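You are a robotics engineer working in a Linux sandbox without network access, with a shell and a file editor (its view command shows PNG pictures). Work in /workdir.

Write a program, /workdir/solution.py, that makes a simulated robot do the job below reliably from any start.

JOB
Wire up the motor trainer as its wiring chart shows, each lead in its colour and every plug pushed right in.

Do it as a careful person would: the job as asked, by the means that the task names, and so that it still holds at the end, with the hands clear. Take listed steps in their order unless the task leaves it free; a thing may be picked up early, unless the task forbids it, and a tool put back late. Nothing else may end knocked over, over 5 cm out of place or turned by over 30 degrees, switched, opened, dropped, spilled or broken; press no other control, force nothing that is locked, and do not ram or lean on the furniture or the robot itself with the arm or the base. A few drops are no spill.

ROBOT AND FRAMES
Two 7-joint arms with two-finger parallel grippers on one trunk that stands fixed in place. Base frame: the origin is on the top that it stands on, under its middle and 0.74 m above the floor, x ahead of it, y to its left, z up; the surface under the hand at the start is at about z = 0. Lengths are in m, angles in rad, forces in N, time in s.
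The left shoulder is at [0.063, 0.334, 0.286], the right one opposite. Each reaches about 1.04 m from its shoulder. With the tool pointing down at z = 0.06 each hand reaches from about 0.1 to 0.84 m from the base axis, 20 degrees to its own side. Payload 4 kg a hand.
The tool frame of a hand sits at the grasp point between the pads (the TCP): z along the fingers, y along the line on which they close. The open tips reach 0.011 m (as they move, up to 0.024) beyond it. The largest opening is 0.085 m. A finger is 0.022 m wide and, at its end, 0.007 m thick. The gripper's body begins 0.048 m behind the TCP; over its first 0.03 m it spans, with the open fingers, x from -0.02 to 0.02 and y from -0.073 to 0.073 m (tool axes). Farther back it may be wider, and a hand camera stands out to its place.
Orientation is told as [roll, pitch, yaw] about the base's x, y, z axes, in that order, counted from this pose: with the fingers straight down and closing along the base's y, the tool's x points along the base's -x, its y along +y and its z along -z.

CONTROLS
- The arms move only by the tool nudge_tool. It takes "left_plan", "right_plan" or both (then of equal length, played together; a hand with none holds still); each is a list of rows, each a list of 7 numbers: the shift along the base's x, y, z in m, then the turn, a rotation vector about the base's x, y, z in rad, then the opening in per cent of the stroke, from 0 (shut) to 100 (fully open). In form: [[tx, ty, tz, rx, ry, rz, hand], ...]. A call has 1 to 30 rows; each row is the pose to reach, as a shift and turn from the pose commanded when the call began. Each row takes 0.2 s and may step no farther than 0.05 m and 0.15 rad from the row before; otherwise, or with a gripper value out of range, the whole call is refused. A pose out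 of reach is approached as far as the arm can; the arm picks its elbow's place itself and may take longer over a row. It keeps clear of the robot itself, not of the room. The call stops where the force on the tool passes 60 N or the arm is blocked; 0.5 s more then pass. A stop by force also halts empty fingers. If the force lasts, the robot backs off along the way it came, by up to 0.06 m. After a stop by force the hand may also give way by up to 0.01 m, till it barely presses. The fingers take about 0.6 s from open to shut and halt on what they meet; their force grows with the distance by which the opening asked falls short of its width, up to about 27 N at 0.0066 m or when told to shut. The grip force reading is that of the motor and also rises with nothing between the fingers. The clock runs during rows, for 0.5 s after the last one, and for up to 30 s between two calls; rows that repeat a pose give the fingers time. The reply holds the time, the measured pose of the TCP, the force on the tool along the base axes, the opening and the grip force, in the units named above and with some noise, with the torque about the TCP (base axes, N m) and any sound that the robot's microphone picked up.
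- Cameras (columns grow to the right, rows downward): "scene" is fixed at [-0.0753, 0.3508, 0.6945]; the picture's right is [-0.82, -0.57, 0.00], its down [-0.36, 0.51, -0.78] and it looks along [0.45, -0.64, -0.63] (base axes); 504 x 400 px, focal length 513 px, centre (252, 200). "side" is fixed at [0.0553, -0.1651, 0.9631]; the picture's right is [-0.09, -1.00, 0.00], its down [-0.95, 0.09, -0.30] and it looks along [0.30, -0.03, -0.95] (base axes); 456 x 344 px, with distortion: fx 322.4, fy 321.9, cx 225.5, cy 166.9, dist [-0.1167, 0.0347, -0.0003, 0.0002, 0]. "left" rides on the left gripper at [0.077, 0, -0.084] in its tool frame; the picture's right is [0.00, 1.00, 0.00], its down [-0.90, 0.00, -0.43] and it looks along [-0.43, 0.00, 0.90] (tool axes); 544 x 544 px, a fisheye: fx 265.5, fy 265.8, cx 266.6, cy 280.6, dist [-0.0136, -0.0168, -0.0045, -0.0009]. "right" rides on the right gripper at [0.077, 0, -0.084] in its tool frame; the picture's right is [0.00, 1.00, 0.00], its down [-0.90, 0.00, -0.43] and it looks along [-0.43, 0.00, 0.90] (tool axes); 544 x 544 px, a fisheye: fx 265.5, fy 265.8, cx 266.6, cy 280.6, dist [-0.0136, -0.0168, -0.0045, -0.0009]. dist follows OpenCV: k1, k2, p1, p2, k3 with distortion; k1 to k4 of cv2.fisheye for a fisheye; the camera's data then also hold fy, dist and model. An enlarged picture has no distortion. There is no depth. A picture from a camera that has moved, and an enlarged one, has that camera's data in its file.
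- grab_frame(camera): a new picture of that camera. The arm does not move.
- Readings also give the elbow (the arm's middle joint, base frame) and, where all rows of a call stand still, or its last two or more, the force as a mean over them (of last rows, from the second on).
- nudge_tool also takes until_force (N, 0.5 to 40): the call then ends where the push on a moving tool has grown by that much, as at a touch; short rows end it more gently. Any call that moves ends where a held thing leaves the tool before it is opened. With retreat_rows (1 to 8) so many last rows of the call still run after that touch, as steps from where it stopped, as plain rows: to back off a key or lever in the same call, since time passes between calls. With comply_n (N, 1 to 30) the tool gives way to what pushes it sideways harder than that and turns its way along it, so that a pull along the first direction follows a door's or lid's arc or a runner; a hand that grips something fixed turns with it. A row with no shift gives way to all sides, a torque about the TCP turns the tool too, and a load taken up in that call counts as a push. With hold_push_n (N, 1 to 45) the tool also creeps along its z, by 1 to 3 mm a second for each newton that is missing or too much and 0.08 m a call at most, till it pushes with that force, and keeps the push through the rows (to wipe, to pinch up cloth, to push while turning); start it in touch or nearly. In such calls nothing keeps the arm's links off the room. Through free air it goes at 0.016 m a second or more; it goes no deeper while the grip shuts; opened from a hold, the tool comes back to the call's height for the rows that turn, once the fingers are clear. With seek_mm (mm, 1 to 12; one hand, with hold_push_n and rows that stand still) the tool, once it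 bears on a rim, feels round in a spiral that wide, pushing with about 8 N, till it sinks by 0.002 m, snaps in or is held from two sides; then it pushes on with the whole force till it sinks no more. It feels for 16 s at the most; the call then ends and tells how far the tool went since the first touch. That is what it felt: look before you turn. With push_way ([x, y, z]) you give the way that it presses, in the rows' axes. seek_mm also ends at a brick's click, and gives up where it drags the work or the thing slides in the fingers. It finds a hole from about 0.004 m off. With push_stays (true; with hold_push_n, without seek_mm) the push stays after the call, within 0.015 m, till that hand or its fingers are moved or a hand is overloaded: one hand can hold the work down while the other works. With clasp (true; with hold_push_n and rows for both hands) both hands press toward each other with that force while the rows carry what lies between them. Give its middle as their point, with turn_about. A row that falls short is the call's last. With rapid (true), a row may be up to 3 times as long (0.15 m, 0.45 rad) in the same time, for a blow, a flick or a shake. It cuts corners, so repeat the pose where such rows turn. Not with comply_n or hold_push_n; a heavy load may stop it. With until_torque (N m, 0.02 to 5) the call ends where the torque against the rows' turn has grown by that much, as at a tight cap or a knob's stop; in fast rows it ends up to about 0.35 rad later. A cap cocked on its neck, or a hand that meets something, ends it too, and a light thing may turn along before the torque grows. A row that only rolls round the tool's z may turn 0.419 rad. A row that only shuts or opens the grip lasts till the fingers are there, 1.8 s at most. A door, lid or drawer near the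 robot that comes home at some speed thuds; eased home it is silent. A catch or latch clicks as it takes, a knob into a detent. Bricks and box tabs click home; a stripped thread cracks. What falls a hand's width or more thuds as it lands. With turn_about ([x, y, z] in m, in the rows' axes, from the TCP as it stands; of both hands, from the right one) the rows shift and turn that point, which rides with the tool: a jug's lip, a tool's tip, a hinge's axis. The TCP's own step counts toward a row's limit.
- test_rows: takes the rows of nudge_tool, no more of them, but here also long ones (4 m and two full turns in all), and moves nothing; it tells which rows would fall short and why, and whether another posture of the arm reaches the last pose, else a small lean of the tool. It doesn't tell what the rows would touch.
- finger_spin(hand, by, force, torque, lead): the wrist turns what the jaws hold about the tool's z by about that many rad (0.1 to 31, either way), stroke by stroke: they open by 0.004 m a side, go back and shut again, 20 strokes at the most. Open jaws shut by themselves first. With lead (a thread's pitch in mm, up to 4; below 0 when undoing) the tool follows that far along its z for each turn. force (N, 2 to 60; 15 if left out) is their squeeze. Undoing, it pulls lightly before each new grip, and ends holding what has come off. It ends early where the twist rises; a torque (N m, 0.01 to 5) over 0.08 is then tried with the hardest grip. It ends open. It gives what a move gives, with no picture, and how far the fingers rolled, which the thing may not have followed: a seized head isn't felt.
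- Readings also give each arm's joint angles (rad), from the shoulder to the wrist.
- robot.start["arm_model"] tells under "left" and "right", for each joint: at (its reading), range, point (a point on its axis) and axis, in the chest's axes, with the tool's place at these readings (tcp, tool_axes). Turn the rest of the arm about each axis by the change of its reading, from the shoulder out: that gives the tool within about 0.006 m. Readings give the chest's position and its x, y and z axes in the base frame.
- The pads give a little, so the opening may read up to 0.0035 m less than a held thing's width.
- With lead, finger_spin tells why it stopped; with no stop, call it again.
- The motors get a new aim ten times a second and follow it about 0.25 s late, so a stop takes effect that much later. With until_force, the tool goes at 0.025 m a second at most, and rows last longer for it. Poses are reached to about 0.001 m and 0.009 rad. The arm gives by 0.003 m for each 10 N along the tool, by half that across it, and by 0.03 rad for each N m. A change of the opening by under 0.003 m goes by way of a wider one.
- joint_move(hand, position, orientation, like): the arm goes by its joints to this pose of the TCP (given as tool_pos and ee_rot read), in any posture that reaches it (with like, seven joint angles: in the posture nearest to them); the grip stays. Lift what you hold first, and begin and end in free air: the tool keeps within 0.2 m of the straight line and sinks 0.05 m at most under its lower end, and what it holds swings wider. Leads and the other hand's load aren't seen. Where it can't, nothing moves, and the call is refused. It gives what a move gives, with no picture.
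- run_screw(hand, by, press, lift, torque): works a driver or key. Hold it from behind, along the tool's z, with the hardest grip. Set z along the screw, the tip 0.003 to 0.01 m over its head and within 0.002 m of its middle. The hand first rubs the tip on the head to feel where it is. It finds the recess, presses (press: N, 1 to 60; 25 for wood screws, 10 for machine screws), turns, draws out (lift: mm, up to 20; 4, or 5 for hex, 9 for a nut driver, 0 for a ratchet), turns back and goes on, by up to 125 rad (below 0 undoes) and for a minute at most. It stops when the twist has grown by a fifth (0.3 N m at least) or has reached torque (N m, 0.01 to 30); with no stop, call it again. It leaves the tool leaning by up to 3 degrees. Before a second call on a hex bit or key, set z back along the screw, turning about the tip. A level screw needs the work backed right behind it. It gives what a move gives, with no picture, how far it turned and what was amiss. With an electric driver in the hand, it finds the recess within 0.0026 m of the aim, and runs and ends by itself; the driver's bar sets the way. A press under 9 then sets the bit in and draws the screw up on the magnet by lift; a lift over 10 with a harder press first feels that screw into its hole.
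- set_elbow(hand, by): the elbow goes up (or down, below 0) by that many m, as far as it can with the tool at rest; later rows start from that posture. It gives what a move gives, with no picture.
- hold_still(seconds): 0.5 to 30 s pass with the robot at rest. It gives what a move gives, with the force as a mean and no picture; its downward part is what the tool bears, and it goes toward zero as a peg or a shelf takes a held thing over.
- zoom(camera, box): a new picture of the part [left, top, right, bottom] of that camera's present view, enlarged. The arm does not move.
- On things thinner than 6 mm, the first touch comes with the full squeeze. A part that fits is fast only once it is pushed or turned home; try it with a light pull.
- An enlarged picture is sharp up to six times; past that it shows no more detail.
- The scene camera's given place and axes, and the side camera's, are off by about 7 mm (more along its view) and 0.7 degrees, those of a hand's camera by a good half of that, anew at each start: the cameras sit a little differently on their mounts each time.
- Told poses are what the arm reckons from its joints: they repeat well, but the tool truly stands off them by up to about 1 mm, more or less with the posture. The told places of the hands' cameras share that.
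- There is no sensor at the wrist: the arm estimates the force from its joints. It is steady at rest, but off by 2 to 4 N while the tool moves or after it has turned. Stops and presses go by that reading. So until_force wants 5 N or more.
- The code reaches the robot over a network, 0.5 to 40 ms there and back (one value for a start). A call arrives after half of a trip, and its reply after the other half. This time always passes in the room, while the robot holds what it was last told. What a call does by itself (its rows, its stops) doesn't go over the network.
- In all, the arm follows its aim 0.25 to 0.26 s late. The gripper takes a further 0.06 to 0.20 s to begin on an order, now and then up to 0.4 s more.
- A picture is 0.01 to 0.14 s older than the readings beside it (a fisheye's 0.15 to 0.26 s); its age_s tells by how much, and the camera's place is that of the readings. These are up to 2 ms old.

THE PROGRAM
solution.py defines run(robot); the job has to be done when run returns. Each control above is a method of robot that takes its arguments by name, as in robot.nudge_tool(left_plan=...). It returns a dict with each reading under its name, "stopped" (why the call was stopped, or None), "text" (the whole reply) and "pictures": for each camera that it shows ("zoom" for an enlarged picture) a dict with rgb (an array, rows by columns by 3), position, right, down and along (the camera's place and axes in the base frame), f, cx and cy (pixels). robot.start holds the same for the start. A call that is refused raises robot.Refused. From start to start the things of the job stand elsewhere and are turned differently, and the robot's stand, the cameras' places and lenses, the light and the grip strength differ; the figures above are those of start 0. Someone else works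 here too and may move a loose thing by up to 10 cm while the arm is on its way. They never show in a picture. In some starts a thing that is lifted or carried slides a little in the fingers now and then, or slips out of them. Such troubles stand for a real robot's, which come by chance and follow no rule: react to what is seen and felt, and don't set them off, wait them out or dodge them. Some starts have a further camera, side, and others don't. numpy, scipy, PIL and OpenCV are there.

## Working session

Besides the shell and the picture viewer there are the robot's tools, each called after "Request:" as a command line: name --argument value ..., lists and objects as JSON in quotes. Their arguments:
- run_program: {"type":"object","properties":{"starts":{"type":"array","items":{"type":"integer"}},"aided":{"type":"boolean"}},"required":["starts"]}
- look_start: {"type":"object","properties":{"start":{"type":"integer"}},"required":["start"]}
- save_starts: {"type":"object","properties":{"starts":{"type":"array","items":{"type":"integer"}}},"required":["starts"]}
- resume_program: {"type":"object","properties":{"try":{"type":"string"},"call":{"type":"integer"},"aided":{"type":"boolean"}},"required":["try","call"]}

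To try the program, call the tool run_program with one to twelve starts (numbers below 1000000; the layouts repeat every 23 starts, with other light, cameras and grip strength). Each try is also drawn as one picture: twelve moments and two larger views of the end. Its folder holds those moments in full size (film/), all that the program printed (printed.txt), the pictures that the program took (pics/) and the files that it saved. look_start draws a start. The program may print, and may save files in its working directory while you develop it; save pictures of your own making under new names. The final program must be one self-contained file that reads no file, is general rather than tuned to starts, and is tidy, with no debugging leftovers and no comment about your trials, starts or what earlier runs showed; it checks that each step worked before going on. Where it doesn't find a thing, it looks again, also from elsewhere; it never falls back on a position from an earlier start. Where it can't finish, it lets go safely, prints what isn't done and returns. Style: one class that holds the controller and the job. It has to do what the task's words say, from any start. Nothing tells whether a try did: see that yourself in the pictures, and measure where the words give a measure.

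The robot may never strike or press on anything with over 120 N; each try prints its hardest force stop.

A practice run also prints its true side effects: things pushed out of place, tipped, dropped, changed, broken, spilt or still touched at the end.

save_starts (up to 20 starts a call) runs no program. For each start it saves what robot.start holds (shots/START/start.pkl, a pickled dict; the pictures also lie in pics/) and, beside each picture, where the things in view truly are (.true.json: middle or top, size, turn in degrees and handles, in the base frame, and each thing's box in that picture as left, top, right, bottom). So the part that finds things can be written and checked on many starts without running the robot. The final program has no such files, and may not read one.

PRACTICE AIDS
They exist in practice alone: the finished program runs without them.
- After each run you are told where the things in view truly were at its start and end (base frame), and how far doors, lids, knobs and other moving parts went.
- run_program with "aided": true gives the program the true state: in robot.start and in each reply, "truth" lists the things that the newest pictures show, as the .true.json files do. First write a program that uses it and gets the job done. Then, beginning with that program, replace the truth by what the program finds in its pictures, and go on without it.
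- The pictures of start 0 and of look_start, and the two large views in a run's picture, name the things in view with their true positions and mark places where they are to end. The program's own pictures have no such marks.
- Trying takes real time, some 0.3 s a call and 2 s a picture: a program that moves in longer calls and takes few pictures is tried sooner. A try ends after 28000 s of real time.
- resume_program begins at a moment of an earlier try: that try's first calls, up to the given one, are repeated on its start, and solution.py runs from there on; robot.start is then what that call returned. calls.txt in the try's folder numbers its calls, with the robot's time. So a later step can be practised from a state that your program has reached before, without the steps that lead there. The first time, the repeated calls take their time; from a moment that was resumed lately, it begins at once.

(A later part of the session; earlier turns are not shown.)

```bash
cd /workdir && sed -n 420,820p dev/main.py
```

```text
        return all(self.gap(pose, opening) > 0.0015 for pose in self.in_steps(poses[0], poses, 0.008, 0.2))

    def gap(self, pose, opening):
        """The least distance from the hand to what is fixed: the trainer, its seated plugs, its neighbours and the wall."""
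        half = opening / 2
        balls = [(0, 0, -0.09, 0.042), (0, 0, -0.15, 0.048), (0, 0, -0.22, 0.055), (0, 0, -0.31, 0.07),
                 (0.085, 0, -0.095, 0.028), (0.04, 0, -0.18, 0.045)]
        for side in (-1, 1):
            balls.append((0, side * (0.044 + 0.2 * half), -0.06, 0.022))
            for x in (-1, 1):
                balls += [(x * 0.007, side * (half + 0.004), 0.018, 0.004), (x * 0.005, side * (half + 0.008), 0.002, 0.007),
                          (x * 0.005, side * (half + 0.009), -0.012, 0.008), (x * 0.005, side * (half + 0.016), -0.034, 0.015)]
        balls = np.array(balls)
        centres, radii = pose[0] + balls[:, :3] @ pose[1].T, balls[:, 3]
        boxes = [(centres, box) for box in POST]
        if self.trainer:
            local = self.in_trainer(centres)
            boxes += [(local, box) for box in KEEP_OUT + [self.seated_box(name) for name in self.seated]]
        gaps = [np.linalg.norm(points - np.clip(points, *box), axis=1) for points, box in boxes]
        return (np.min(gaps + [centres[:, 1] - self.wall], axis=0) - radii).min()

    # ------------------------------------------------------------- the trainer

    def at(self, x, y, z):
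        """A point of the trainer's frame in the base frame."""
        origin, axes = self.trainer[self.hand]
        return origin + axes @ (x, y, z)

    def in_trainer(self, points):
        origin, axes = self.trainer[self.hand]
        return (points - origin) @ axes

    def facing(self, yaw=0.0, pitch=0.0):
        return self.trainer[self.hand][1] @ heading_frame(yaw, pitch)

    def socket(self, name):
        return self.at(0, SOCKETS[name], SOCKET_HEIGHT)

    @staticmethod
    def seated_box(name):
        return ((PLUG_END - PLUG_FRONT, SOCKETS[name] - PLUG_HALF, SOCKET_HEIGHT - PLUG_HALF),
                (0.0, SOCKETS[name] + PLUG_HALF, SOCKET_HEIGHT + PLUG_HALF))

    # ---------------------------------------------------------------- pictures

    @staticmethod
    def corrected(view, error):
        return {**view, "position": view["position"] + view["axes"] @ error[:3], "axes": view["axes"] @ turn(error[3:])}

    def as_view(self, picture):
        hand = self.hand
        view = {"rgb": picture["rgb"].astype(np.float32), "position": np.array(picture["position"]),
                "axes": np.array([picture[k] for k in ("right", "down", "along")]).T,
                "f": picture["f"], "fy": picture.get("fy", picture["f"]), "cx": picture["cx"], "cy": picture["cy"],
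                "dist": picture.get("dist")}
        view = self.corrected(view, self.mount_error[hand])
        view["hidden"] = self.fingers_in(view)
        return view

    def fingers_in(self, view):
        """A mask of the pixels that the gripper covers, or that lie outside the lens's circle."""
        position, tool = self.pose(self.hand)
        half = self.reading[self.hand + "_grip_width"] / 2
        reach = FINGER_REACH + 0.001 - 0.013 * (2 * half / STROKE) ** 2
        shape = view["rgb"].shape
        mask = cv2.dilate(cv2.morphologyEx((view["rgb"].max(2) < 6).astype(np.uint8), cv2.MORPH_OPEN, np.ones((9, 9))),
                          np.ones((9, 9))) * (view["dist"] is not None)
        boxes = [((-0.03, -0.08, -0.07), (0.02, 0.08, -0.046))]
        for side in (-1, 1):
            boxes += [((-0.012, side * (half - 0.0007), reach - 0.04), (0.012, side * (half + 0.009), reach)),
                      ((-0.014, side * (half + 0.004), reach - 0.04), (0.014, side * (half + 0.018), reach - 0.008)),
                      ((-0.02, side * (half + 0.001), -0.06), (0.02, side * 0.08, reach - 0.036))]
        for low, high in boxes:
            mask |= hull_mask(shape, project(view, position + box_corners(low, high) @ tool.T))
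        return mask

    def look(self):
        return self.as_view(self.robot.grab_frame(camera=self.hand)["pictures"][self.hand])

    def look_closely(self, points):
        """An enlarged picture that holds these points."""
        hand, lens = self.hand, self.lens[self.hand]
        position, tool = self.pose(hand)
        wide = {**lens, "position": position + tool @ self.mount[hand][0], "axes": tool @ self.mount[hand][1]}
        pixels = project(self.corrected(wide, self.mount_error[hand]), points)
        middle, half = (pixels.min(0) + pixels.max(0)) / 2, max(np.ptp(pixels, axis=0).max() / 2 + 4, 30)
        size = np.array(lens["rgb"].shape[1::-1])
        middle = np.clip(middle, half, size - half)
        box = [int(v) for v in (*np.maximum(middle - half, 0), *np.minimum(middle + half, size))]
        view = self.as_view(self.robot.zoom(camera=hand, box=box)["pictures"]["zoom"])
        tone = np.log(view["rgb"] + 6) - np.log(self.bench[hand] + 6)
        on_bench = (np.ptp(cv2.blur(tone, (5, 5)), axis=2) < 0.09) & (view["hidden"] == 0)
        if on_bench.mean() > 0.03:                           # each picture has its own exposure
            tone -= np.median(tone[on_bench], axis=0)
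        view["tone"] = tone
        return view

    def seated_in(self, view):
        """A mask of the pixels that the seated plugs cover."""
        mask = np.zeros_like(view["hidden"])
        for name in self.seated:
            mask |= self.plug_mask(view, self.socket(name) - self.facing()[:, 0] * PLUG_FRONT, self.facing(), 0.001)
        return mask

    @staticmethod
    def plug_mask(view, centre, frame, margin):
        mask = np.zeros_like(view["hidden"])
        for part in PLUG_PARTS:
            mask |= hull_mask(mask.shape, project(view, centre + plug_vertices(part) @ frame.T))
        return cv2.dilate(mask, disc(1 + 2 * round(margin * view["f"] / np.linalg.norm(centre - view["position"]))))

    def note_bench(self, view):
        """Take the bench's colour from the part of it under the camera."""
        spread = np.linspace(-0.09, 0.09, 40)
        pixels = project(view, plane_grid(view["position"] * (1, 1, 0), *np.eye(3)[:2], spread, spread))
        self.bench[self.hand] = np.median(sample(view["rgb"], pixels).reshape(-1, 3), axis=0)

    def find_wall(self):
        """The wall beside the right arm stands where the bench's blue ends."""
        view = self.look()
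        x, y = view["position"][0], self.arm["right"]["points"][1, 1]
        offsets = -np.arange(0.04, 0.4, 0.002)
        pixels = project(view, plane_grid(np.array([x, y, 0]), *np.eye(3)[:2], np.linspace(-0.08, 0.12, 60), offsets))
        strip = np.log(sample(view["rgb"], pixels) + 6)
        blueness = np.median(strip[..., 2] - strip[..., 0], axis=0)
        drop = np.convolve(blueness, np.r_[-np.ones(10), np.ones(10)] / 10, "valid")
        if drop.max() > 0.06:
            self.wall = y + offsets[drop.argmax() + 10]

    def find_trainer(self):
        """Look for the row of ten dark discs, from one place after another."""
        xs, ys = np.arange(0.2, 0.66, 0.002), np.arange(-0.6, 0.4, 0.002)
        grid = plane_grid(SOCKET_HEIGHT * UP, *np.eye(3)[:2], xs, ys)
        ring = [np.array([0, np.cos(a), np.sin(a)]) for a in np.arange(8) * np.pi / 4]
        for x, y in ((0.30, -0.04), (0.36, -0.12), (0.26, 0.04), (0.42, -0.04)):
            self.go_to((np.array([x, y, 0.26]), heading_frame(0, -0.35) @ DOWN))
            self.move(opening=STROKE, settle=1)
            view = self.look()
            grey = np.log(view["rgb"].mean(2) + 6)
            around = np.min([sample(grey, project(view, grid + 0.0125 * way)) for way in ring], axis=0)
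            within = np.max([sample(grey, project(view, grid + 0.004 * way)) for way in ring], axis=0)
            discs = cv2.dilate(np.clip(around - within, 0, 0.4), np.ones((2, 3)))
            best = (0, None, None)
            for yaw in np.arange(-0.3, 0.301, 0.01):
                score = np.mean([np.roll(discs, (round(s * np.sin(yaw) / 0.002), -round(s * np.cos(yaw) / 0.002)), (0, 1))
                                 for s in SOCKETS.values()], axis=0)
                if score.max() > best[0]:
                    best = score.max(), grid.reshape(-1, 3)[score.argmax()], yaw
            if best[0] > 0.15:
                self.trainer = dict.fromkeys(HANDS, (best[1] * (1, 1, 0), heading_frame(best[2])))
                return
        raise Setback("the trainer's sockets weren't seen")

    def find_disc(self, view, guess, search):
        """The middle of a socket's disc in the trainer's front, and the share of its rim that is seen."""
        cell, (_, side, up) = 0.0002, self.facing().T
        reach, radius = int((SOCKET_RADIUS + search + 0.003) / cell), SOCKET_RADIUS / cell
        spread = np.arange(-reach, reach + 1) * cell
        pixels = project(view, plane_grid(guess, up, side, spread, spread))
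        grey = cv2.GaussianBlur(sample(view["rgb"].mean(2), pixels), (0, 0), 1.5)
        hidden = 1 - sample(1 - view["hidden"], pixels)
        angle = np.arange(48) * np.pi / 24
        ways = np.c_[np.sin(angle), np.cos(angle)]
        level, free = np.log(grey + 6), int(search / cell)

        def window(offset):
            row, column = np.round(reach - free + offset).astype(int)
            return level[row:row + 2 * free + 1, column:column + 2 * free + 1]

        score = sum(np.clip(window(way * (radius + 7)) - window(way * (radius - 7)), 0, 0.4) for way in ways)
        middle = np.array(np.unravel_index(cv2.GaussianBlur(score, (0, 0), 3).argmax(), score.shape)) + reach - free
        radii = radius + np.arange(-9, 9.1, 0.25)
        spokes = np.moveaxis(middle + ways[:, None] * radii[:, None], -1, 0)
        profile = map_coordinates(grey, spokes, order=1)
        dark, light = profile[:, :4].mean(1), profile[:, -4:].mean(1)
        rim = radii[0] + 0.25 * np.clip((light[:, None] - profile) / np.maximum(light - dark, 1)[:, None], 0, 1).sum(1)
        good = (light > 1.4 * dark + 2) & ~map_coordinates(hidden, spokes, order=0).any(1)
        design, fit = np.c_[ways, np.ones(48)], np.zeros(3)
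        for tolerance in (6, 3, 2):
            used = good & (np.abs(rim - radius - design @ fit) < tolerance)
            fit = np.linalg.solve(design[used].T @ design[used] + np.diag([0.01, 0.01, 2]),
                                  design[used].T @ (rim[used] - radius))
        rise, across = (middle + fit[:2] - reach) * cell
        return guess + rise * up + across * side, used.mean()

    def calibrate(self):
        """Fit the trainer's place and the camera's seat on the hand to views of the sockets."""
        hand = self.hand
        middle = 0.06 if hand == "left" else -0.08
        self.go_to((self.at(-0.08, middle, 0.22), self.facing() @ DOWN))
        self.move(opening=STROKE, settle=1)
        views = [self.look()]
        self.note_bench(views[0])
        for x, y, yaw, pitch in ((-0.06, 0.04, 0.0, -0.35), (-0.05, -0.04, 0.7, -0.15), (-0.045, 0.0, -0.35, -0.1)):
            pose = self.at(x, middle + y, 0.135), self.facing(yaw, pitch) @ DOWN
            cost, joints = self.best_posture(hand, [pose])
            if joints is not None:
                self.travel(pose, joints)
                self.move(settle=1)
                views.append(self.look())
        origin, axes = self.trainer[hand]
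        values = np.r_[np.zeros(6), origin, yaw_of(axes)]
        for search in (0.008, 0.004):
            sights = []
            for view in views:
                seen_as = self.corrected(view, values[:6])
                for name, offset in SOCKETS.items():
                    point, share = self.find_disc(seen_as, self.socket(name), search)
                    if share > 0.75:
                        sights.append((view, offset, project(seen_as, point)))
            if len(sights) < 10:
                raise Setback("too few sockets were seen to calibrate the camera")

            def misfit(v):
                frame = heading_frame(v[9])
                errors = [project(self.corrected(view, v[:6]), v[6:9] + frame @ (0, offset, SOCKET_HEIGHT)) - pixel
                          for view, offset, pixel in sights]
                return np.r_[np.ravel(errors) / 0.4, v[:3] / 0.004, v[3:6] / 0.007, v[8] / 0.0004]

            values = least_squares(misfit, values, loss="soft_l1", f_scale=2, x_scale=0.01).x
            self.trainer[hand] = values[6:9], heading_frame(values[9])
        self.mount_error[hand] = values[:6]
        self.move(opening=READY_OPENING, settle=1)

    # ------------------------------------------------------------ seeing plugs

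    def find_plugs(self, views, xs, ys, wanted):
        """The best matches for lying plugs in a part of the bench (trainer's frame), so many of each colour."""
        forward, side, _ = self.facing().T
        grid = plane_grid(self.at(0, 0, PLUG_HALF), forward, side, xs, ys)
        cell = xs[1] - xs[0]
        tone = np.zeros(grid.shape, np.float32)
        for view in views:
            pixels = project(view, grid)
            seen = (sample(1 - (view["hidden"] | self.seated_in(view)), pixels) > 0) & (xs < 0)[:, None]
            tone[seen] = sample(cv2.blur(view["tone"], (3, 3)), pixels)[seen]
        not_bench = (np.ptp(cv2.blur(tone, (3, 3)), axis=2) > 0.08).astype(np.uint8)
        bulky = cv2.dilate(cv2.morphologyEx(not_bench, cv2.MORPH_OPEN, disc(int(0.032 / cell))), disc(int(0.012 / cell)))
        yaws = np.arange(-24, 24) * np.pi / 24
        templates = [plug_template(yaw, cell) for yaw in yaws]
        plugs = []
        for colour, count in wanted.items():
            like = np.minimum(colour_map(tone, colour), 1) * (1 - bulky)
            scores = np.array([cv2.filter2D(like, -1, t, borderType=cv2.BORDER_CONSTANT) for t in templates])
            best = scores.max(0)
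            for _ in range(count):
                k = np.unravel_index(best.argmax(), best.shape)
                if best[k] < 0.55:
                    break
                plugs.append(Plug(colour, grid[k], self.facing(yaws[scores[:, k[0], k[1]].argmax()]), float(best[k])))
                local = (grid - grid[k]) @ plugs[-1].frame
                best[(np.abs(local[..., 0]) < 0.036) & (np.abs(local[..., 1]) < 0.009)] = 0
        return plugs

    def fit_plug(self, views, plug, spread, shift=0.0):
        """Fit a plug's silhouette to pictures; the score is the share of its outline that fits.

        spread: how well the given pose is known, along its x, y and z and in pitch and yaw.
        """
        colour, centre, frame, _ = plug
        maps = [(cv2.GaussianBlur(colour_map(view["tone"], colour), (0, 0), 1.2), cv2.GaussianBlur(view["tone"], (0, 0), 1.2),
                 1 - (view["hidden"] | self.seated_in(view))) for view in views]

        def placed(v):
            return centre + frame @ v[:3], frame @ heading_frame(v[4], v[3])

        values = np.array([shift, 0, 0, 0, 0])
        for search in (0.003, 0.002, 0.0012, 0.0007, 0.0005):
            slopes, errors, total = [], [], 0
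            middle, axes = placed(values)
            for view, (like, level, visible) in zip(views, maps):
                scale = view["f"] / ((middle - view["position"]) @ view["axes"][:, 2])
                points, normals, metal = plug_outline(view, middle, axes)
                pixels = project(view, middle + points @ axes.T)
                offsets = np.linspace(-search, search, 41)
                lines = pixels[:, None] + normals[:, None] * offsets[:, None] * scale
                half_step = normals[:, None] * max(0.00022 * scale, 1.5)
                step = sample(like, lines - half_step) - sample(like, lines + half_step)
                change = np.abs(sample(level, lines - half_step) - sample(level, lines + half_step)).mean(2)
                step[metal] = 2 * change[metal] * (sample(like, lines - half_step)[metal] < 0.5)
                step *= 1 - 0.4 * (offsets / search) ** 2
                ends = np.stack([pixels, pixels + normals * 0.0005 * scale], 1)
                seen = sample(visible, ends).min(1) > 0
                seen &= ~metal | (search < 0.0015)
                found = seen & (step.max(1) > np.where(metal, 0.12, 0.18))
                total += np.where(seen, 1, 0.2)[~metal].sum()
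                moved = [project(view, m + points @ a.T) - pixels for m, a in map(placed, values + 1e-5 * np.eye(5))]
                slopes.append(np.einsum("kni,ni->nk", np.array(moved), normals)[found] / (1e-5 * scale))
                errors.append(np.c_[offsets[step.argmax(1)], metal][found])
            slopes, (errors, metal) = np.vstack(slopes), np.vstack(errors).T
            change = np.zeros(5)
            for _ in range(5):
                weights = 1 / (1 + ((errors - slopes @ change) / (0.3 * search)) ** 2) ** 2 / 0.0004 ** 2
                prior = 1 / np.square(spread)
                change = np.linalg.solve((slopes.T * weights) @ slopes + np.diag(prior),
                                         (slopes.T * weights) @ errors - prior * values)
            values = values + change
        fitting = (np.abs(errors - slopes @ change) < 0.0004) & (metal == 0)
        return Plug(colour, *placed(values), fitting.sum() / total)

    def best_fit(self, views, plug, spread):
        """Like fit_plug, for a plug that may lie some way along its axis from where it is thought to be."""
        fits = [self.fit_plug(views, plug, spread)]
        if fits[0].score < 0.8:
            fits += [self.fit_plug(views, plug, spread, shift) for shift in (-0.005, 0.005, -0.01, 0.01)]
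        return max(fits, key=lambda fit: fit.score)

    def open_sockets(self, colour):
        return [name for name in WIRING if WIRING[name] == colour and name not in self.seated]

    def survey(self):
        """Find the plugs that lie loose; while some are missing, look from elsewhere."""
        wanted = {colour: len(self.open_sockets(colour)) for colour in COLOURS if self.open_sockets(colour)}
        found = {colour: [] for colour in wanted}
        tile = box_corners((-0.28, -0.13, 0), (0.0, 0.13, 0))
        for x, y in ((-0.15, 0.0), (-0.09, 0.13), (-0.09, -0.13), (-0.2, 0.06)):
            if not wanted or not self.go_to_view(self.at(x, y, 0.32)):
                continue
            views = [self.look_closely(self.at(0, y / 2 + offset, 0) + tile @ self.facing().T) for offset in (-0.22, 0.22, 0.0)]
            plugs = self.find_plugs(views, np.arange(-0.34, 0.02, 0.0015), np.arange(-0.42, 0.42, 0.0015), wanted)
            for colour in list(wanted):
                found[colour] = max(found[colour], [plug for plug in plugs if plug.colour == colour],
                                    key=lambda group: sum(plug.score for plug in group))
                if sum(plug.score > 0.85 for plug in found[colour]) == wanted[colour]:
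                    del wanted[colour]
        self.loose = [plug for group in found.values() for plug in group]
        if not self.loose:
            self.in_doubt = True
            raise Setback("no loose plug was seen")

    def examine(self, plug):
        """Measure a lying plug from above and from the side.  Gives it with a map of the clutter round it."""
        x, y, _ = self.in_trainer(plug.centre)
        if not any(self.go_to_view(self.at(min(x, -0.04) + dx, y + dy, 0.25))
                   for dx, dy in ((0, 0), (0, 0.04), (0.04, 0), (0, -0.04), (0.04, 0.06))):
            raise Setback(f"the {plug.colour} plug can't be looked at from above")
        views = [self.look_closely(plug.centre + box_corners((-0.07, -0.07, 0), (0.07, 0.07, 0)))]
        spread = np.arange(-0.07, 0.07, 0.001)
        lying = (0.01, 0.01, 0.002, 0.05, 0.2)
        guesses = self.find_plugs(views, x + spread, y + spread, {plug.colour: 3}) + [plug]
        fits = [self.best_fit(views, guess, lying) for guess in guesses if np.linalg.norm(guess.centre - plug.centre) < 0.025]
        plug = max(fits, key=lambda fit: fit.score)
        if plug.score < 0.3:
            raise Setback(f"the {plug.colour} plug isn't where it was seen")
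        sides = [side * 0.09 * heading_frame(yaw_of(plug.frame))[:, 1] for side in (1, -1)]
        shoulder = self.arm[self.hand]["points"][1]
        sides.sort(key=lambda side: side @ (plug.centre - shoulder) + 2 * max(self.in_trainer(plug.centre + side)[0] + 0.04, 0))
        if any(self.go_to_view(plug.centre + side + 0.22 * UP) for side in sides):
            views.append(self.look_closely(plug.centre + box_corners((-0.04, -0.02, 0), (0.04, 0.02, 0.01)) @ plug.frame.T))
            ray = views[0]["position"] - plug.centre
            guesses = [plug._replace(centre=plug.centre + ray * rise / ray[2]) for rise in (0.0, 0.006, 0.012, 0.02)]
            plug = max((self.fit_plug(views, guess, (0.01, 0.01, 0.005, 0.2, 0.2)) for guess in guesses),
                       key=lambda fit: fit.score)
            if plug.score < 0.3:
                raise Setback(f"the {plug.colour} plug has moved")
        if abs(plug.frame[2, 0]) < 0.04:
            plug = plug._replace(frame=heading_frame(yaw_of(plug.frame)))
        return plug, self.clutter_round(views[0], plug)

    @staticmethod
    def map_grid(plug):
        spread, level = np.arange(-MAP_REACH, MAP_REACH + 1) * 0.001, heading_frame(yaw_of(plug.frame))
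        return plane_grid(plug.centre + PLUG_HALF * UP, level[:, 0], level[:, 1], spread, spread)

    def clutter_round(self, view, plug):
        """A map of the cables and plugs round a plug, seen from above; its rows run along the plug."""
        grid = self.map_grid(plug)
        pixels = project(view, grid)
        along, across = np.mgrid[-MAP_REACH:MAP_REACH + 1, -MAP_REACH:MAP_REACH + 1]
        own = sample(self.plug_mask(view, plug.centre, plug.frame, 0.0015), pixels) > 0
        own |= (along < -25) & (np.abs(across) < 1 - 0.15 * along)
        clutter = np.any([(sample(colour_map(view["tone"], colour), pixels) > 0.6) & ~(own & (colour == plug.colour))
                          for colour in COLOURS], axis=0)
        x, y, _ = np.moveaxis(self.in_trainer(grid), -1, 0)
        for name in self.seated:
            clutter |= (np.abs(y - SOCKETS[name]) < 0.0015) & (x > -0.07) & (WIRING[name] == plug.colour)
        clutter = cv2.morphologyEx((clutter & (x < 0)).astype(np.uint8), cv2.MORPH_OPEN, np.ones((2, 2)))
        return (clutter + 3 * cv2.morphologyEx(clutter, cv2.MORPH_OPEN, disc(9))).astype(np.float32)

    # ---------------------------------------------------------------- planning

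    def grasp_pose(self, plug, place, lean, flipped, least_height=0.002):
        """The tool's pose with the fingertips beside a plug, at a place along it and as low as its underside."""
        tool = heading_frame(yaw_of(plug.frame), lean) @ heading_frame(np.pi * flipped) @ DOWN
        point = plug.centre + plug.frame[:, 0] * place
        tips = max(point[2] - PLUG_HALF - 0.001, self.at(0, 0, least_height + FINGER_HALF_WIDTH * abs(np.sin(lean)))[2])
        return point + tool[:, 2] * ((tips - point[2]) / tool[2, 2] - FINGER_REACH), tool

    @staticmethod
    def backed_off(pose, rise, shift=0.0):
        """A pose drawn back along the fingers until it is so much higher, and shifted."""
        return pose[0] + pose[1][:, 2] * rise / pose[1][2, 2] + shift, pose[1]

    @staticmethod
    def holding(grip, centre, frame):
        """The tool's pose that puts a held plug (its centre and axes in the tool's frame) at a pose."""
        tool = frame @ grip[1].T
        return centre - tool @ grip[0], tool

    def carry_path(self, grip, pose, name):
        """From the bench, over the other leads, to just before a socket."""
```

```bash
cd /workdir && sed -n 820,1200p dev/main.py; cat dev/wrap.py; cat dev/mk.sh
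```

```text
        """From the bench, over the other leads, to just before a socket."""
        x, y, _ = self.in_trainer(pose[0] + pose[1] @ grip[0])
        start = np.array([min(x, -0.055), y, CARRY_HEIGHT])
        end = np.array([-PLUG_TIP - STAND_OFF, SOCKETS[name], CARRY_HEIGHT])
        yaw = yaw_of(self.facing().T @ pose[1] @ grip[1])
        path = [(pose[0] + 0.008 * UP, pose[1])]
        path += [self.holding(grip, self.at(*(start + (end - start) * k)), self.facing(yaw * (1 - k)))
                 for k in np.linspace(0, 1, 4)]
        return path + [self.holding(grip, self.at(*end[:2], SOCKET_HEIGHT), self.facing())]

    def aside_path(self, grip, pose, name, share):
        """Along the bench, away from the trainer, and some share of the way round toward facing the socket."""
        start = self.in_trainer(pose[0] + pose[1] @ grip[0])
        end = np.array([np.clip(start[0] - 0.02, -0.13, -0.09),
                        start[1] + share * np.clip(SOCKETS[name] - start[1], -0.04, 0.04), PLUG_HALF])
        yaw = yaw_of(self.facing().T @ pose[1] @ grip[1])
        stages = (((end[0], start[1], start[2] + 0.004), 0), (end + 0.004 * UP, 0.5), (end + 0.004 * UP, 1), (end, 1))
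        spins = [(point, heading_frame(-yaw * share * k) @ pose[1]) for point, k in stages]
        return [(self.at(*point) - tool @ grip[0], tool) for point, tool in spins]

    def best_way(self, plug, name, hands, clutter=None, limit=np.inf):
        """The easiest way to take a plug to a socket, or else to set it aside where it is easier to take."""
        tried = [(hand, place) for centre, hand, place in self.failures if np.linalg.norm(centre - plug.centre) < 0.015]
        crowding = area_round(clutter, -12, 12, 18)[:, MAP_REACH] if clutter is not None else np.zeros(2 * MAP_REACH)
        options = []
        for hand in hands:
            for place in BODY_PLACES + TAIL_PLACES:
                cost = (0.7 * (hand != self.hand) + 60 * abs(place - BODY_PLACES[0])
                        + 0.004 * crowding[MAP_REACH + round(place * 1000)]
                        + sum((h == hand) + 2 * (abs(p - place) < 0.005) for h, p in tried))
                for lean in (0.0, -0.15, -0.3, 0.15):
                    if place in BODY_PLACES:
                        options.append(Way(cost + 3 * abs(lean), hand, place, lean, False, None, None))
                    options += [Way(cost + 3 * abs(lean) + 5 + 0.3 * flipped - share, hand, place, lean, flipped, share, None)
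                                for flipped in (False, True) for share in (1.0, 0.5, 0.0)]
        best, efforts = None, {}
        for way in sorted(options, key=lambda option: option.cost):
            if way.cost >= limit:
                break
            grasp = self.grasp_pose(plug, way.place, way.lean, way.flipped)
            path = [self.backed_off(grasp, SAFE_HEIGHT - grasp[0][2]), grasp]
            kind = way.hand, way.lean, way.flipped, way.aside
            if efforts.get(kind) == np.inf or not self.is_clear(path[::-1], READY_OPENING):
                continue
            grip = grasp[1].T @ (plug.centre - grasp[0]), grasp[1].T @ plug.frame
            if way.aside is None:
                path += self.carry_path(grip, grasp, name)
                path.append(self.holding(grip, self.socket(name) - self.facing()[:, 0] * PLUG_FRONT, self.facing()))
            else:
                path += self.aside_path(grip, grasp, name, way.aside)
            if not self.is_clear(path[3:], 2 * PLUG_HALF):
                continue
            if kind not in efforts:
                efforts[kind] = self.best_posture(way.hand, path)[0]
            if way.cost + efforts[kind] < limit:
                limit = way.cost + efforts[kind]
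                best = way._replace(cost=limit, path=path)
        return best

    def hindrance(self, plug, name):
        """What speaks against taking this plug to this socket next."""
        y, target = self.in_trainer(plug.centre)[1], SOCKETS[name]
        names = self.open_sockets(plug.colour)
        cost = 0.3 * len(names) + 6 * max(0.9 - plug.score, 0) + 2 * abs(y - target)
        for other in self.loose:
            if other is plug:
                continue
            other_x, other_y, _ = self.in_trainer(other.centre)
            cost += 1.5 * np.exp(-((other_y - target) / 0.025) ** 2) * np.clip((other_x + 0.15) / 0.1, 0.2, 1)
            cost += ((other_y - y) * (target - other_y) > 0) * (1.0 if other.colour == plug.colour else 0.3)
            if other.colour == plug.colour:
                on_left = (plug.centre - other.centre) @ (plug.frame[:, 1] + other.frame[:, 1]) > 0
                cost += 4 * (on_left != (target == max(SOCKETS[n] for n in names)))
                cost += 10 * max((abs(target - other_y) - abs(y - other_y)) * -1, 0)
        return cost

    def choose_move(self):
        """The plug, the socket and the hand for the next step."""
        moves = [(self.hindrance(plug, name), plug, name) for plug in self.loose for name in self.open_sockets(plug.colour)]
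        best, limit = None, np.inf
        for cost, plug, name in sorted(moves, key=lambda move: move[0]):
            way = self.best_way(plug, name, HANDS, limit=limit - cost)
            if way:
                best, limit = (plug, name, way), cost + way.cost
        if not best:
            raise Setback("neither arm reaches a loose plug")
        return best

    def choose_landing(self, plug, way, clutter):
        """Where the fingers come down on free bench, as shifts from the grasp: along the plug, and to its side.

        From there they push stray cables aside, so that none is caught between them.
        """
        level, row = heading_frame(yaw_of(plug.frame)), MAP_REACH + round(way.place * 1000)
        under_open, under_shut = area_round(clutter, -13, 13, 19), area_round(clutter, -13, 13, 11)
        options = []
        for along in range(-44, 45, 2):
            cost = 0.5 * abs(along) + 5 * (along != 0)
            options.append((cost + under_open[row + along, MAP_REACH], along, 0))
            options += [(cost + 15 + abs(side) + 0.3 * under_open[row + along, MAP_REACH]
                         + under_shut[row + along, MAP_REACH + side], along, side)
                        for side in (-34, -28, -22, -16, -10, -5, 5, 10, 16, 22, 28, 34)]
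        grasp = way.path[1]
        for _, along, side in sorted(options):
            slide, sweep = level[:, 0] * along / 1000, level[:, 1] * side / 1000
            descent = [self.backed_off(grasp, rise, slide + sweep) for rise in (0.07, 0.014)]
            if (self.is_clear([grasp, self.backed_off(grasp, 0, slide), self.backed_off(grasp, 0.014, slide)], READY_OPENING)
                    and self.is_clear(descent + [self.backed_off(grasp, 0.014, slide)], 0 if side else READY_OPENING)):
                return slide, sweep

    def choose_exit(self, plug, way, clutter):
        """The shift along the bench that brings a grasped plug out from under cables and seated plugs."""
        x, y, _ = np.moveaxis(self.in_trainer(self.map_grid(plug)), -1, 0)
        fixed = (x > 0.003) & (np.abs(y) < 0.23)
        for name in self.seated:
            fixed |= (np.abs(y - SOCKETS[name]) < PLUG_HALF) & (x > PLUG_END - PLUG_FRONT - 0.004)
        above = area_round(clutter + 10 * fixed.astype(np.float32), round(way.place * 1000) - 8, 31, 9)
        level, grasp = heading_frame(yaw_of(plug.frame)), way.path[1]
        options = [(above[MAP_REACH + along, MAP_REACH + side] + 0.8 * np.hypot(along, side), along, side)
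                   for along in range(-52, 13, 4) for side in range(-32, 33, 4)]
        for _, along, side in sorted(options):
            shift = level @ (along, side, 0) / 1000
            if self.is_clear([grasp, self.backed_off(grasp, 0, shift)], 2 * PLUG_HALF):
                return shift
        return np.zeros(3)

    # ---------------------------------------------------------------- handling

    def feel_down(self, pose):
        """Lower the fingers gently; they may stop just short, on a cable."""
        if not self.move(pose, speed=0.025, until_force=6) and self.pose(self.hand)[0][2] > pose[0][2] + 0.003:
            raise Setback("the fingers met something beside the plug")

    def pick(self, plug, way, clutter):
        """Take hold of a lying plug.  Gives its centre and axes in the tool's frame."""
        slide, sweep = self.choose_landing(plug, way, clutter)
        crowded = area_round(clutter, -13, 13, 18)[:, MAP_REACH]
        rows = MAP_REACH + np.round(1000 * (way.place + np.array([0, slide @ plug.frame[:, 0]]))).astype(int)
        over_cables = crowded[rows].max() > 8 and way.place in BODY_PLACES
        grasp = self.grasp_pose(plug, way.place, way.lean, way.flipped, 0.0042 if over_cables else 0.002)
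        self.go_to(*way.path)
        self.must_move(self.backed_off(grasp, 0.07, slide + sweep), self.backed_off(grasp, 0.045, slide + sweep),
                       opening=0.001 if sweep.any() else READY_OPENING, settle=2)
        if sweep.any():
            self.feel_down(self.backed_off(grasp, 0.0125, slide + sweep))
            self.must_move(self.backed_off(grasp, 0.0125, slide), speed=0.025, until_force=9)
            self.move(opening=READY_OPENING, settle=1)
        self.feel_down(self.backed_off(grasp, 0, slide))
        if slide.any() and not self.move(grasp, speed=0.025, until_force=9):
            if np.linalg.norm(self.pose(self.hand)[0] - grasp[0]) > 0.004:
                raise Setback("the fingers met something on their way along the plug")
        self.move(opening=0.0, settle=1)
        least, most = (0.0105, 0.0138) if way.place in BODY_PLACES else (0.0015, 0.0138)
        if not least < self.reading[self.hand + "_grip_width"] < most:
            self.move(opening=READY_OPENING, settle=1)
            raise Setback(f"the fingers don't hold the {plug.colour} plug alone")
        position, tool = self.pose(self.hand)
        along, across = tool.T @ plug.frame[:, 0] * (1, 0, 1), np.array([0, -1.0 if way.flipped else 1.0, 0])
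        along /= np.linalg.norm(along)
        return tool.T @ (plug.centre - position) * (1, 0, 1), np.c_[along, across, np.cross(along, across)]

    def measure_grip(self, view, colour, grip):
        """The held plug's pose in the tool's frame, as a picture shows it."""
        position, tool = self.pose(self.hand)
        plug = self.best_fit([view], Plug(colour, position + tool @ grip[0], tool @ grip[1], 0), (0.005, 0.0015, 0.0015, 0.08, 0.015))
        if plug.score < 0.3:
            raise Setback(f"the {colour} plug isn't seen as it should lie between the fingers")
        return tool.T @ (plug.centre - position), tool.T @ plug.frame

    def line_up(self, name, grip):
        """Measure the held plug and its socket until the pin stands square before the hole."""
        square = self.facing()
        hole = self.socket(name)
        for _ in range(3):
            if not self.is_clear([self.holding(grip, hole - square[:, 0] * PLUG_FRONT, square)], 2 * PLUG_HALF):
                raise Setback("the plug is held so that the hand would touch the trainer")
            self.must_move(self.holding(grip, hole - square[:, 0] * (PLUG_TIP + STAND_OFF), square), speed=0.05, settle=2)
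            view = self.look_closely(hole + box_corners((-0.075, -0.014, -0.004), (0.004, 0.014, 0.016)) @ square.T)
            before, grip = grip, self.measure_grip(view, WIRING[name], grip)
            seen, share = self.find_disc(view, self.socket(name), 0.004)
            if share > 0.35:
                hole = seen
            if np.linalg.norm(turn_between(before[1], grip[1])) < 0.06 and np.linalg.norm(before[0] - grip[0]) < 0.004:
                break
        return hole, grip

    def depth(self, grip, hole):
        """How far the held plug's pin is in."""
        position, tool = self.pose(self.hand)
        return (position + tool @ (grip[0] + grip[1][:, 0] * PLUG_TIP) - hole) @ self.facing()[:, 0]

    def insert(self, name, grip):
        square, full = self.facing(), PLUG_TIP - PLUG_FRONT
        way = square[:, 0]
        for _ in range(3):
            hole, grip = self.line_up(name, grip)
            self.must_move(self.holding(grip, hole - way * (PLUG_TIP + 0.004), square), speed=0.05, settle=1)
            self.heard = ""
            self.move(self.shifted(way * (0.004 + full + 0.007)), speed=0.015, until_force=16)
            if "snap" not in self.heard:
                if self.depth(grip, hole) < 0.004:
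                    self.move(settle=2, hold_push_n=18, seek_mm=4, push_way=way.tolist())
                else:
                    self.move(self.shifted(way * 0.016), speed=0.015, until_force=24)
            if "snap" in self.heard:
                return
            self.move(self.shifted(-way * (max(self.depth(grip, hole), 0) + STAND_OFF)), speed=0.02)
        self.in_doubt = True
        raise Setback(f"the {WIRING[name]} plug didn't go into {name}")

    def release(self):
        """Ease off the push, open a little and go up."""
        way = self.facing()[:, 0]
        slack = (self.pose(self.hand)[0] - self.aim[self.hand][0]) @ way + 0.001
        if slack < 0:
            self.move(self.shifted(way * slack), speed=0.05)
        self.open_and_rise()

    def open_and_rise(self):
        if self.opening[self.hand] < 2 * PLUG_HALF:
            self.move(opening=READY_OPENING, settle=1)
        pose = self.aim[self.hand]
        if pose[0][2] < SAFE_HEIGHT:
            self.move(self.backed_off(pose, SAFE_HEIGHT - pose[0][2]))

    def let_go(self):
        """Lay down whatever the fingers hold, clear of the trainer, and go up."""
        hand = self.hand
        if self.opening[hand] == 0 and self.reading[hand + "_grip_width"] > 0.002:
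            x, _, z = self.in_trainer(self.pose(hand)[0])
            if z > 0.04:
                self.move(self.shifted(self.facing()[:, 0] * min(-0.1 - x, 0)), speed=0.06)
                self.move(self.shifted(UP * (FINGER_REACH + 0.005 - z)), speed=0.025, until_force=6)
        self.open_and_rise()

    # ----------------------------------------------------------------- the job

    def connect_next(self):
        """Put one more plug into its socket, or set it aside where it can be taken better."""
        self.survey()
        plug, name, way = self.choose_move()
        try:
            self.use(way.hand)
            plug, clutter = self.examine(plug)
            way = self.best_way(plug, name, [self.hand], clutter) or way._replace(path=None)
            if not way.path:
                raise Setback(f"the {self.hand} hand can't take the {plug.colour} plug")
            grip = self.pick(plug, way, clutter)
            if way.aside is not None:
                self.must_move(*self.aside_path(grip, self.aim[self.hand], name, way.aside), speed=0.04)
                self.open_and_rise()
                raise Setback(f"the {plug.colour} plug had to be set aside first")
            out = self.shifted(self.choose_exit(plug, way, clutter) + 0.002 * UP)
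            self.must_move(out, *self.carry_path(grip, out, name), speed=0.07)
            self.insert(name, grip)
        except Setback:
            self.failures.append((plug.centre, way.hand, way.place))
            raise
        self.seated.add(name)
        self.release()
        print(f"the {plug.colour} plug snapped into {name}")

    def press_home(self, name, plug):
        """Take hold of a plug that stands out of its socket and push it in."""
        way = self.facing()[:, 0]
        grasp = self.grasp_pose(plug._replace(frame=self.facing()), BODY_PLACES[2], 0.0, False)
        end = grasp[0] + way * ((self.socket(name) - plug.centre) @ way - PLUG_FRONT + 0.008), grasp[1]
        self.go_to(self.backed_off(grasp, SAFE_HEIGHT - grasp[0][2]), grasp, end)
        self.must_move(self.backed_off(grasp, 0.025), opening=READY_OPENING, settle=1)
        self.feel_down(grasp)
        self.move(opening=0.0, settle=1)
        self.move(end, speed=0.015, until_force=20)
        self.release()

    def look_at_socket(self, name):
        """The plug of the right colour in a socket and how far it stands out, as seen from where the camera is."""
        square = self.facing()
        home = Plug(WIRING[name], self.socket(name) - square[:, 0] * PLUG_FRONT, square, 0)
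        view = self.look_closely(home.centre + box_corners((-0.04, -0.015, 0), (0.02, 0.015, 0)) @ square.T)
        plug = self.best_fit([view], home, (0.005, 0.0007, 0.0007, 0.03, 0.04))
        stray = (plug.centre - home.centre) @ square
        return (plug, -stray[0]) if plug.score > 0.4 and abs(stray[1]) < 0.002 and -0.014 < stray[0] < 0.003 else (None, None)

    def inspect(self):
        """See which plugs are in their sockets, and press home those that stand out."""
        self.in_doubt = False
        standing_out = {}
        for side in (1, -1):
            names = [name for name in WIRING if side * SOCKETS[name] > 0]
            middle = np.mean([SOCKETS[name] for name in names])
            for x, y in ((-0.04, middle), (-0.05, middle - side * 0.08), (-0.09, middle + side * 0.05)):
                if not names or not self.go_to_view(self.at(x, y, 0.25)):
                    continue
                for name in list(names):
                    expected = name in self.seated
                    self.seated.discard(name)
                    plug, out = self.look_at_socket(name)
                    if plug or expected:
                        self.seated.add(name)
                    if plug or not expected:
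                        names.remove(name)
                    if plug and out > 0.0015:
                        standing_out[name] = plug
            self.seated -= set(names)
        for name, plug in standing_out.items():
            print(f"the {plug.colour} plug stands out of {name}")
            self.in_doubt = True
            self.press_home(name, plug)

    def prepare(self):
        """Find the wall and the trainer, and calibrate both hands on it."""
        self.hand = "right"
        self.find_wall()
        self.use("left")
        self.find_trainer()
        for hand in ("right", "left"):
            self.use(hand)
            self.calibrate()

    def run(self):
        prepared = False
        for _ in range(30):
            try:
                if not prepared:
                    self.prepare()
                    prepared = True
                if self.in_doubt:
                    self.inspect()
                elif len(self.seated) < len(WIRING):
                    self.connect_next()
                    self.in_doubt |= len(self.seated) == len(WIRING)
                else:
                    break
            except Setback as setback:
                print(f"once more: {setback}")
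                self.let_go()
        self.park()
        missing = [f"{colour} plug in {name}" for name, colour in WIRING.items() if name not in self.seated]
        print("not done: " + ", ".join(missing) if missing else "all eight plugs are in")


def run(robot):
    TrainerWiring(robot).run()


# ======================= development wrapper (not part of the final program)
import pickle, time, traceback
class Spy:
    def __init__(s, robot):
        s.r=robot; s.start=robot.start; s.Refused=robot.Refused; s.n=0; s.truth=robot.start.get('truth'); s.log=[]
    def __getattr__(s,name):
        def call(**kw):
            try: r=getattr(s.r,name)(**kw)
            except s.Refused as e:
                print('   REFUSED',name,e); raise
            s.n+=1
            if r.get('truth'): s.truth=r['truth']
            if 't' in r:
                h=kw.get('hand') or ('left' if 'left_plan' in kw else 'right')
                ex=[l[:150] for l in r['text'].split('\n') if not l.startswith(('t:','left_','right_','chest','head pan','left joints','right joints'))]
                op={k:v for k,v in kw.items() if k in('until_force','seek_mm')}
                print(f'   #{s.n} {name[:5]} {h[0]} t={r["t"]}',r[h+'_tool_pos'],r[h+'_ee_rot'],'F',r[h+'_wrist_force'],'w',r[h+'_grip_width'],op or '',('q',r[h+'_joint angles'],np.round(kw['like'],2).tolist()) if name=='joint_move' else '',ex or '')
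            else: print(f'   #{s.n} {name}')
            s.log.append((s.n,name,kw,{k:v for k,v in r.items() if k!='pictures'}))
            return r
        return call
def f3(v,k=1000,d=1): return np.round(np.array(v)*k,d).tolist()
class Dbg(TrainerWiring):
    rec=[]
    def keep(s,kind,**kw):
        def slim(v):
            if isinstance(v,dict) and 'rgb' in v: return {**{k:x for k,x in v.items() if k not in('tone','hidden')},'rgb':cv2.imencode('.png',v['rgb'].astype(np.uint8))[1],'hidden':cv2.imencode('.png',v['hidden'])[1],'base':np.log(v['rgb'][0,0]+6)-v['tone'][0,0]}
            if isinstance(v,(list,tuple)): return [slim(x) for x in v]
            return v
        s.rec.append(dict(kind=kind,n=s.robot.n,hand=s.hand,reading={k:v for k,v in s.reading.items() if k!='pictures'},trainer=dict(s.trainer),seated=set(s.seated),truth=s.robot.truth,wall=s.wall,bench=dict(s.bench),mount_error=dict(s.mount_error),**{k:slim(v) for k,v in kw.items()}))
    def near(s,colour,centre,frame):
        T=[t for t in s.robot.truth or [] if t['name']==colour+' plug']
        if not T: return ''
        c=centre+frame[:,0]*0.002; t=min(T,key=lambda t:np.linalg.norm(t['centre']-c))
        return f"err {f3(frame.T@(c-t['centre']))} yaw {np.degrees(yaw_of(frame)):.1f}/{t['yaw']+90} pitch {-np.degrees(np.arcsin(frame[2,0])):.1f}/{90-t['tilt']} z {t['foot_top_z']}"
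    def find_wall(s):
        super().find_wall(); print('wall',round(s.wall,3))
    def calibrate(s):
        print('coarse',f3(s.trainer[s.hand][0]),yaw_of(s.trainer[s.hand][1]))
        super().calibrate(); print('CAL',s.hand,f3(s.trainer[s.hand][0]),round(yaw_of(s.trainer[s.hand][1]),4),f3(s.mount_error[s.hand]))
    def find_plugs(s,views,*a,**k):
        r=super().find_plugs(views,*a,**k); s.keep('find',views=views,args=a,out=r)
        if len(views)>1:
            for p in r: print('  found',p.colour,round(p.score,2),f3(s.in_trainer(p.centre)[:2],d=0),s.near(*p[:3]))
        return r
    def examine(s,plug):
        s.fits=[]
        try: p,c=super().examine(plug)
        finally:
            for n in (1,2):
                F=[f for f in s.fits if len(f[0])==n]
                if F:
                    v,a,r=max(F,key=lambda f:f[2].score); s.keep('fit',views=v,args=a,out=r); print(f'  fit{n} {r.colour} score {r.score:.2f}',f3(s.in_trainer(r.centre)),s.near(*r[:3]))
        s.keep('clutter',plug=p,clutter=c); return p,c
    fits=[]
    def fit_plug(s,views,*a,**k):
        r=super().fit_plug(views,*a,**k); s.fits=s.fits[-40:]+[(list(views),a,r)]; return r
    def measure_grip(s,view,colour,grip):
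        s.fits=[]
        try: return super().measure_grip(view,colour,grip)
        finally:
            v,a,r=max(s.fits,key=lambda f:f[2].score); s.keep('fit',views=v,args=a,out=r,held=True); print(f'  held {r.colour} score {r.score:.2f}',s.near(*r[:3]))
    def look_at_socket(s,name):
        s.fits=[]; o=super().look_at_socket(name)
        v,a,r=max(s.fits,key=lambda f:f[2].score); s.keep('fit',views=v,args=a,out=r,socket=name); print(f'  socket {name} score {r.score:.2f}',f3(s.in_trainer(r.centre)-[-PLUG_FRONT,SOCKETS[name],SOCKET_HEIGHT]),s.near(*r[:3])); return o
    def choose_move(s):
        t=time.process_time(); p,n,w=super().choose_move(); print('MOVE',p.colour,f3(s.in_trainer(p.centre)[:2],d=0),'yaw %.0f'%np.degrees(yaw_of(p.frame)),'->',n,'hind %.2f'%s.hindrance(p,n),'cost %.2f'%w.cost,w[1:-1],'%.1fs'%(time.process_time()-t)); return p,n,w
    def choose_landing(s,plug,way,c):
        a,b=super().choose_landing(plug,way,c); print('  WAY %.2f'%way.cost,way[1:-1],'landing',f3(plug.frame.T@(a+b),d=0)[:2]); return a,b
    def choose_exit(s,plug,way,c):
        a=super().choose_exit(plug,way,c); print('  exit',f3(plug.frame.T@a,d=0)[:2]); return a
    def line_up(s,name,grip):
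        h,g=super().line_up(name,grip); print('  lineup hole',f3(h-s.socket(name)),'grip',f3(grip[0]),'->',f3(g[0]),'turn',f3(turn_between(grip[1],g[1]),57.3)); return h,g
    def insert(s,name,grip):
        super().insert(name,grip); print('  depth',f3(s.depth(grip,s.socket(name))))
def run(robot):
    spy=Spy(robot); d=Dbg(spy)
    try: d.run()
    finally: pickle.dump((d.rec,spy.log),open('rec.pkl','wb'))
#!/bin/bash
cd /workdir; cat dev/main.py dev/wrap.py > solution.py; python3 -m py_compile solution.py
```

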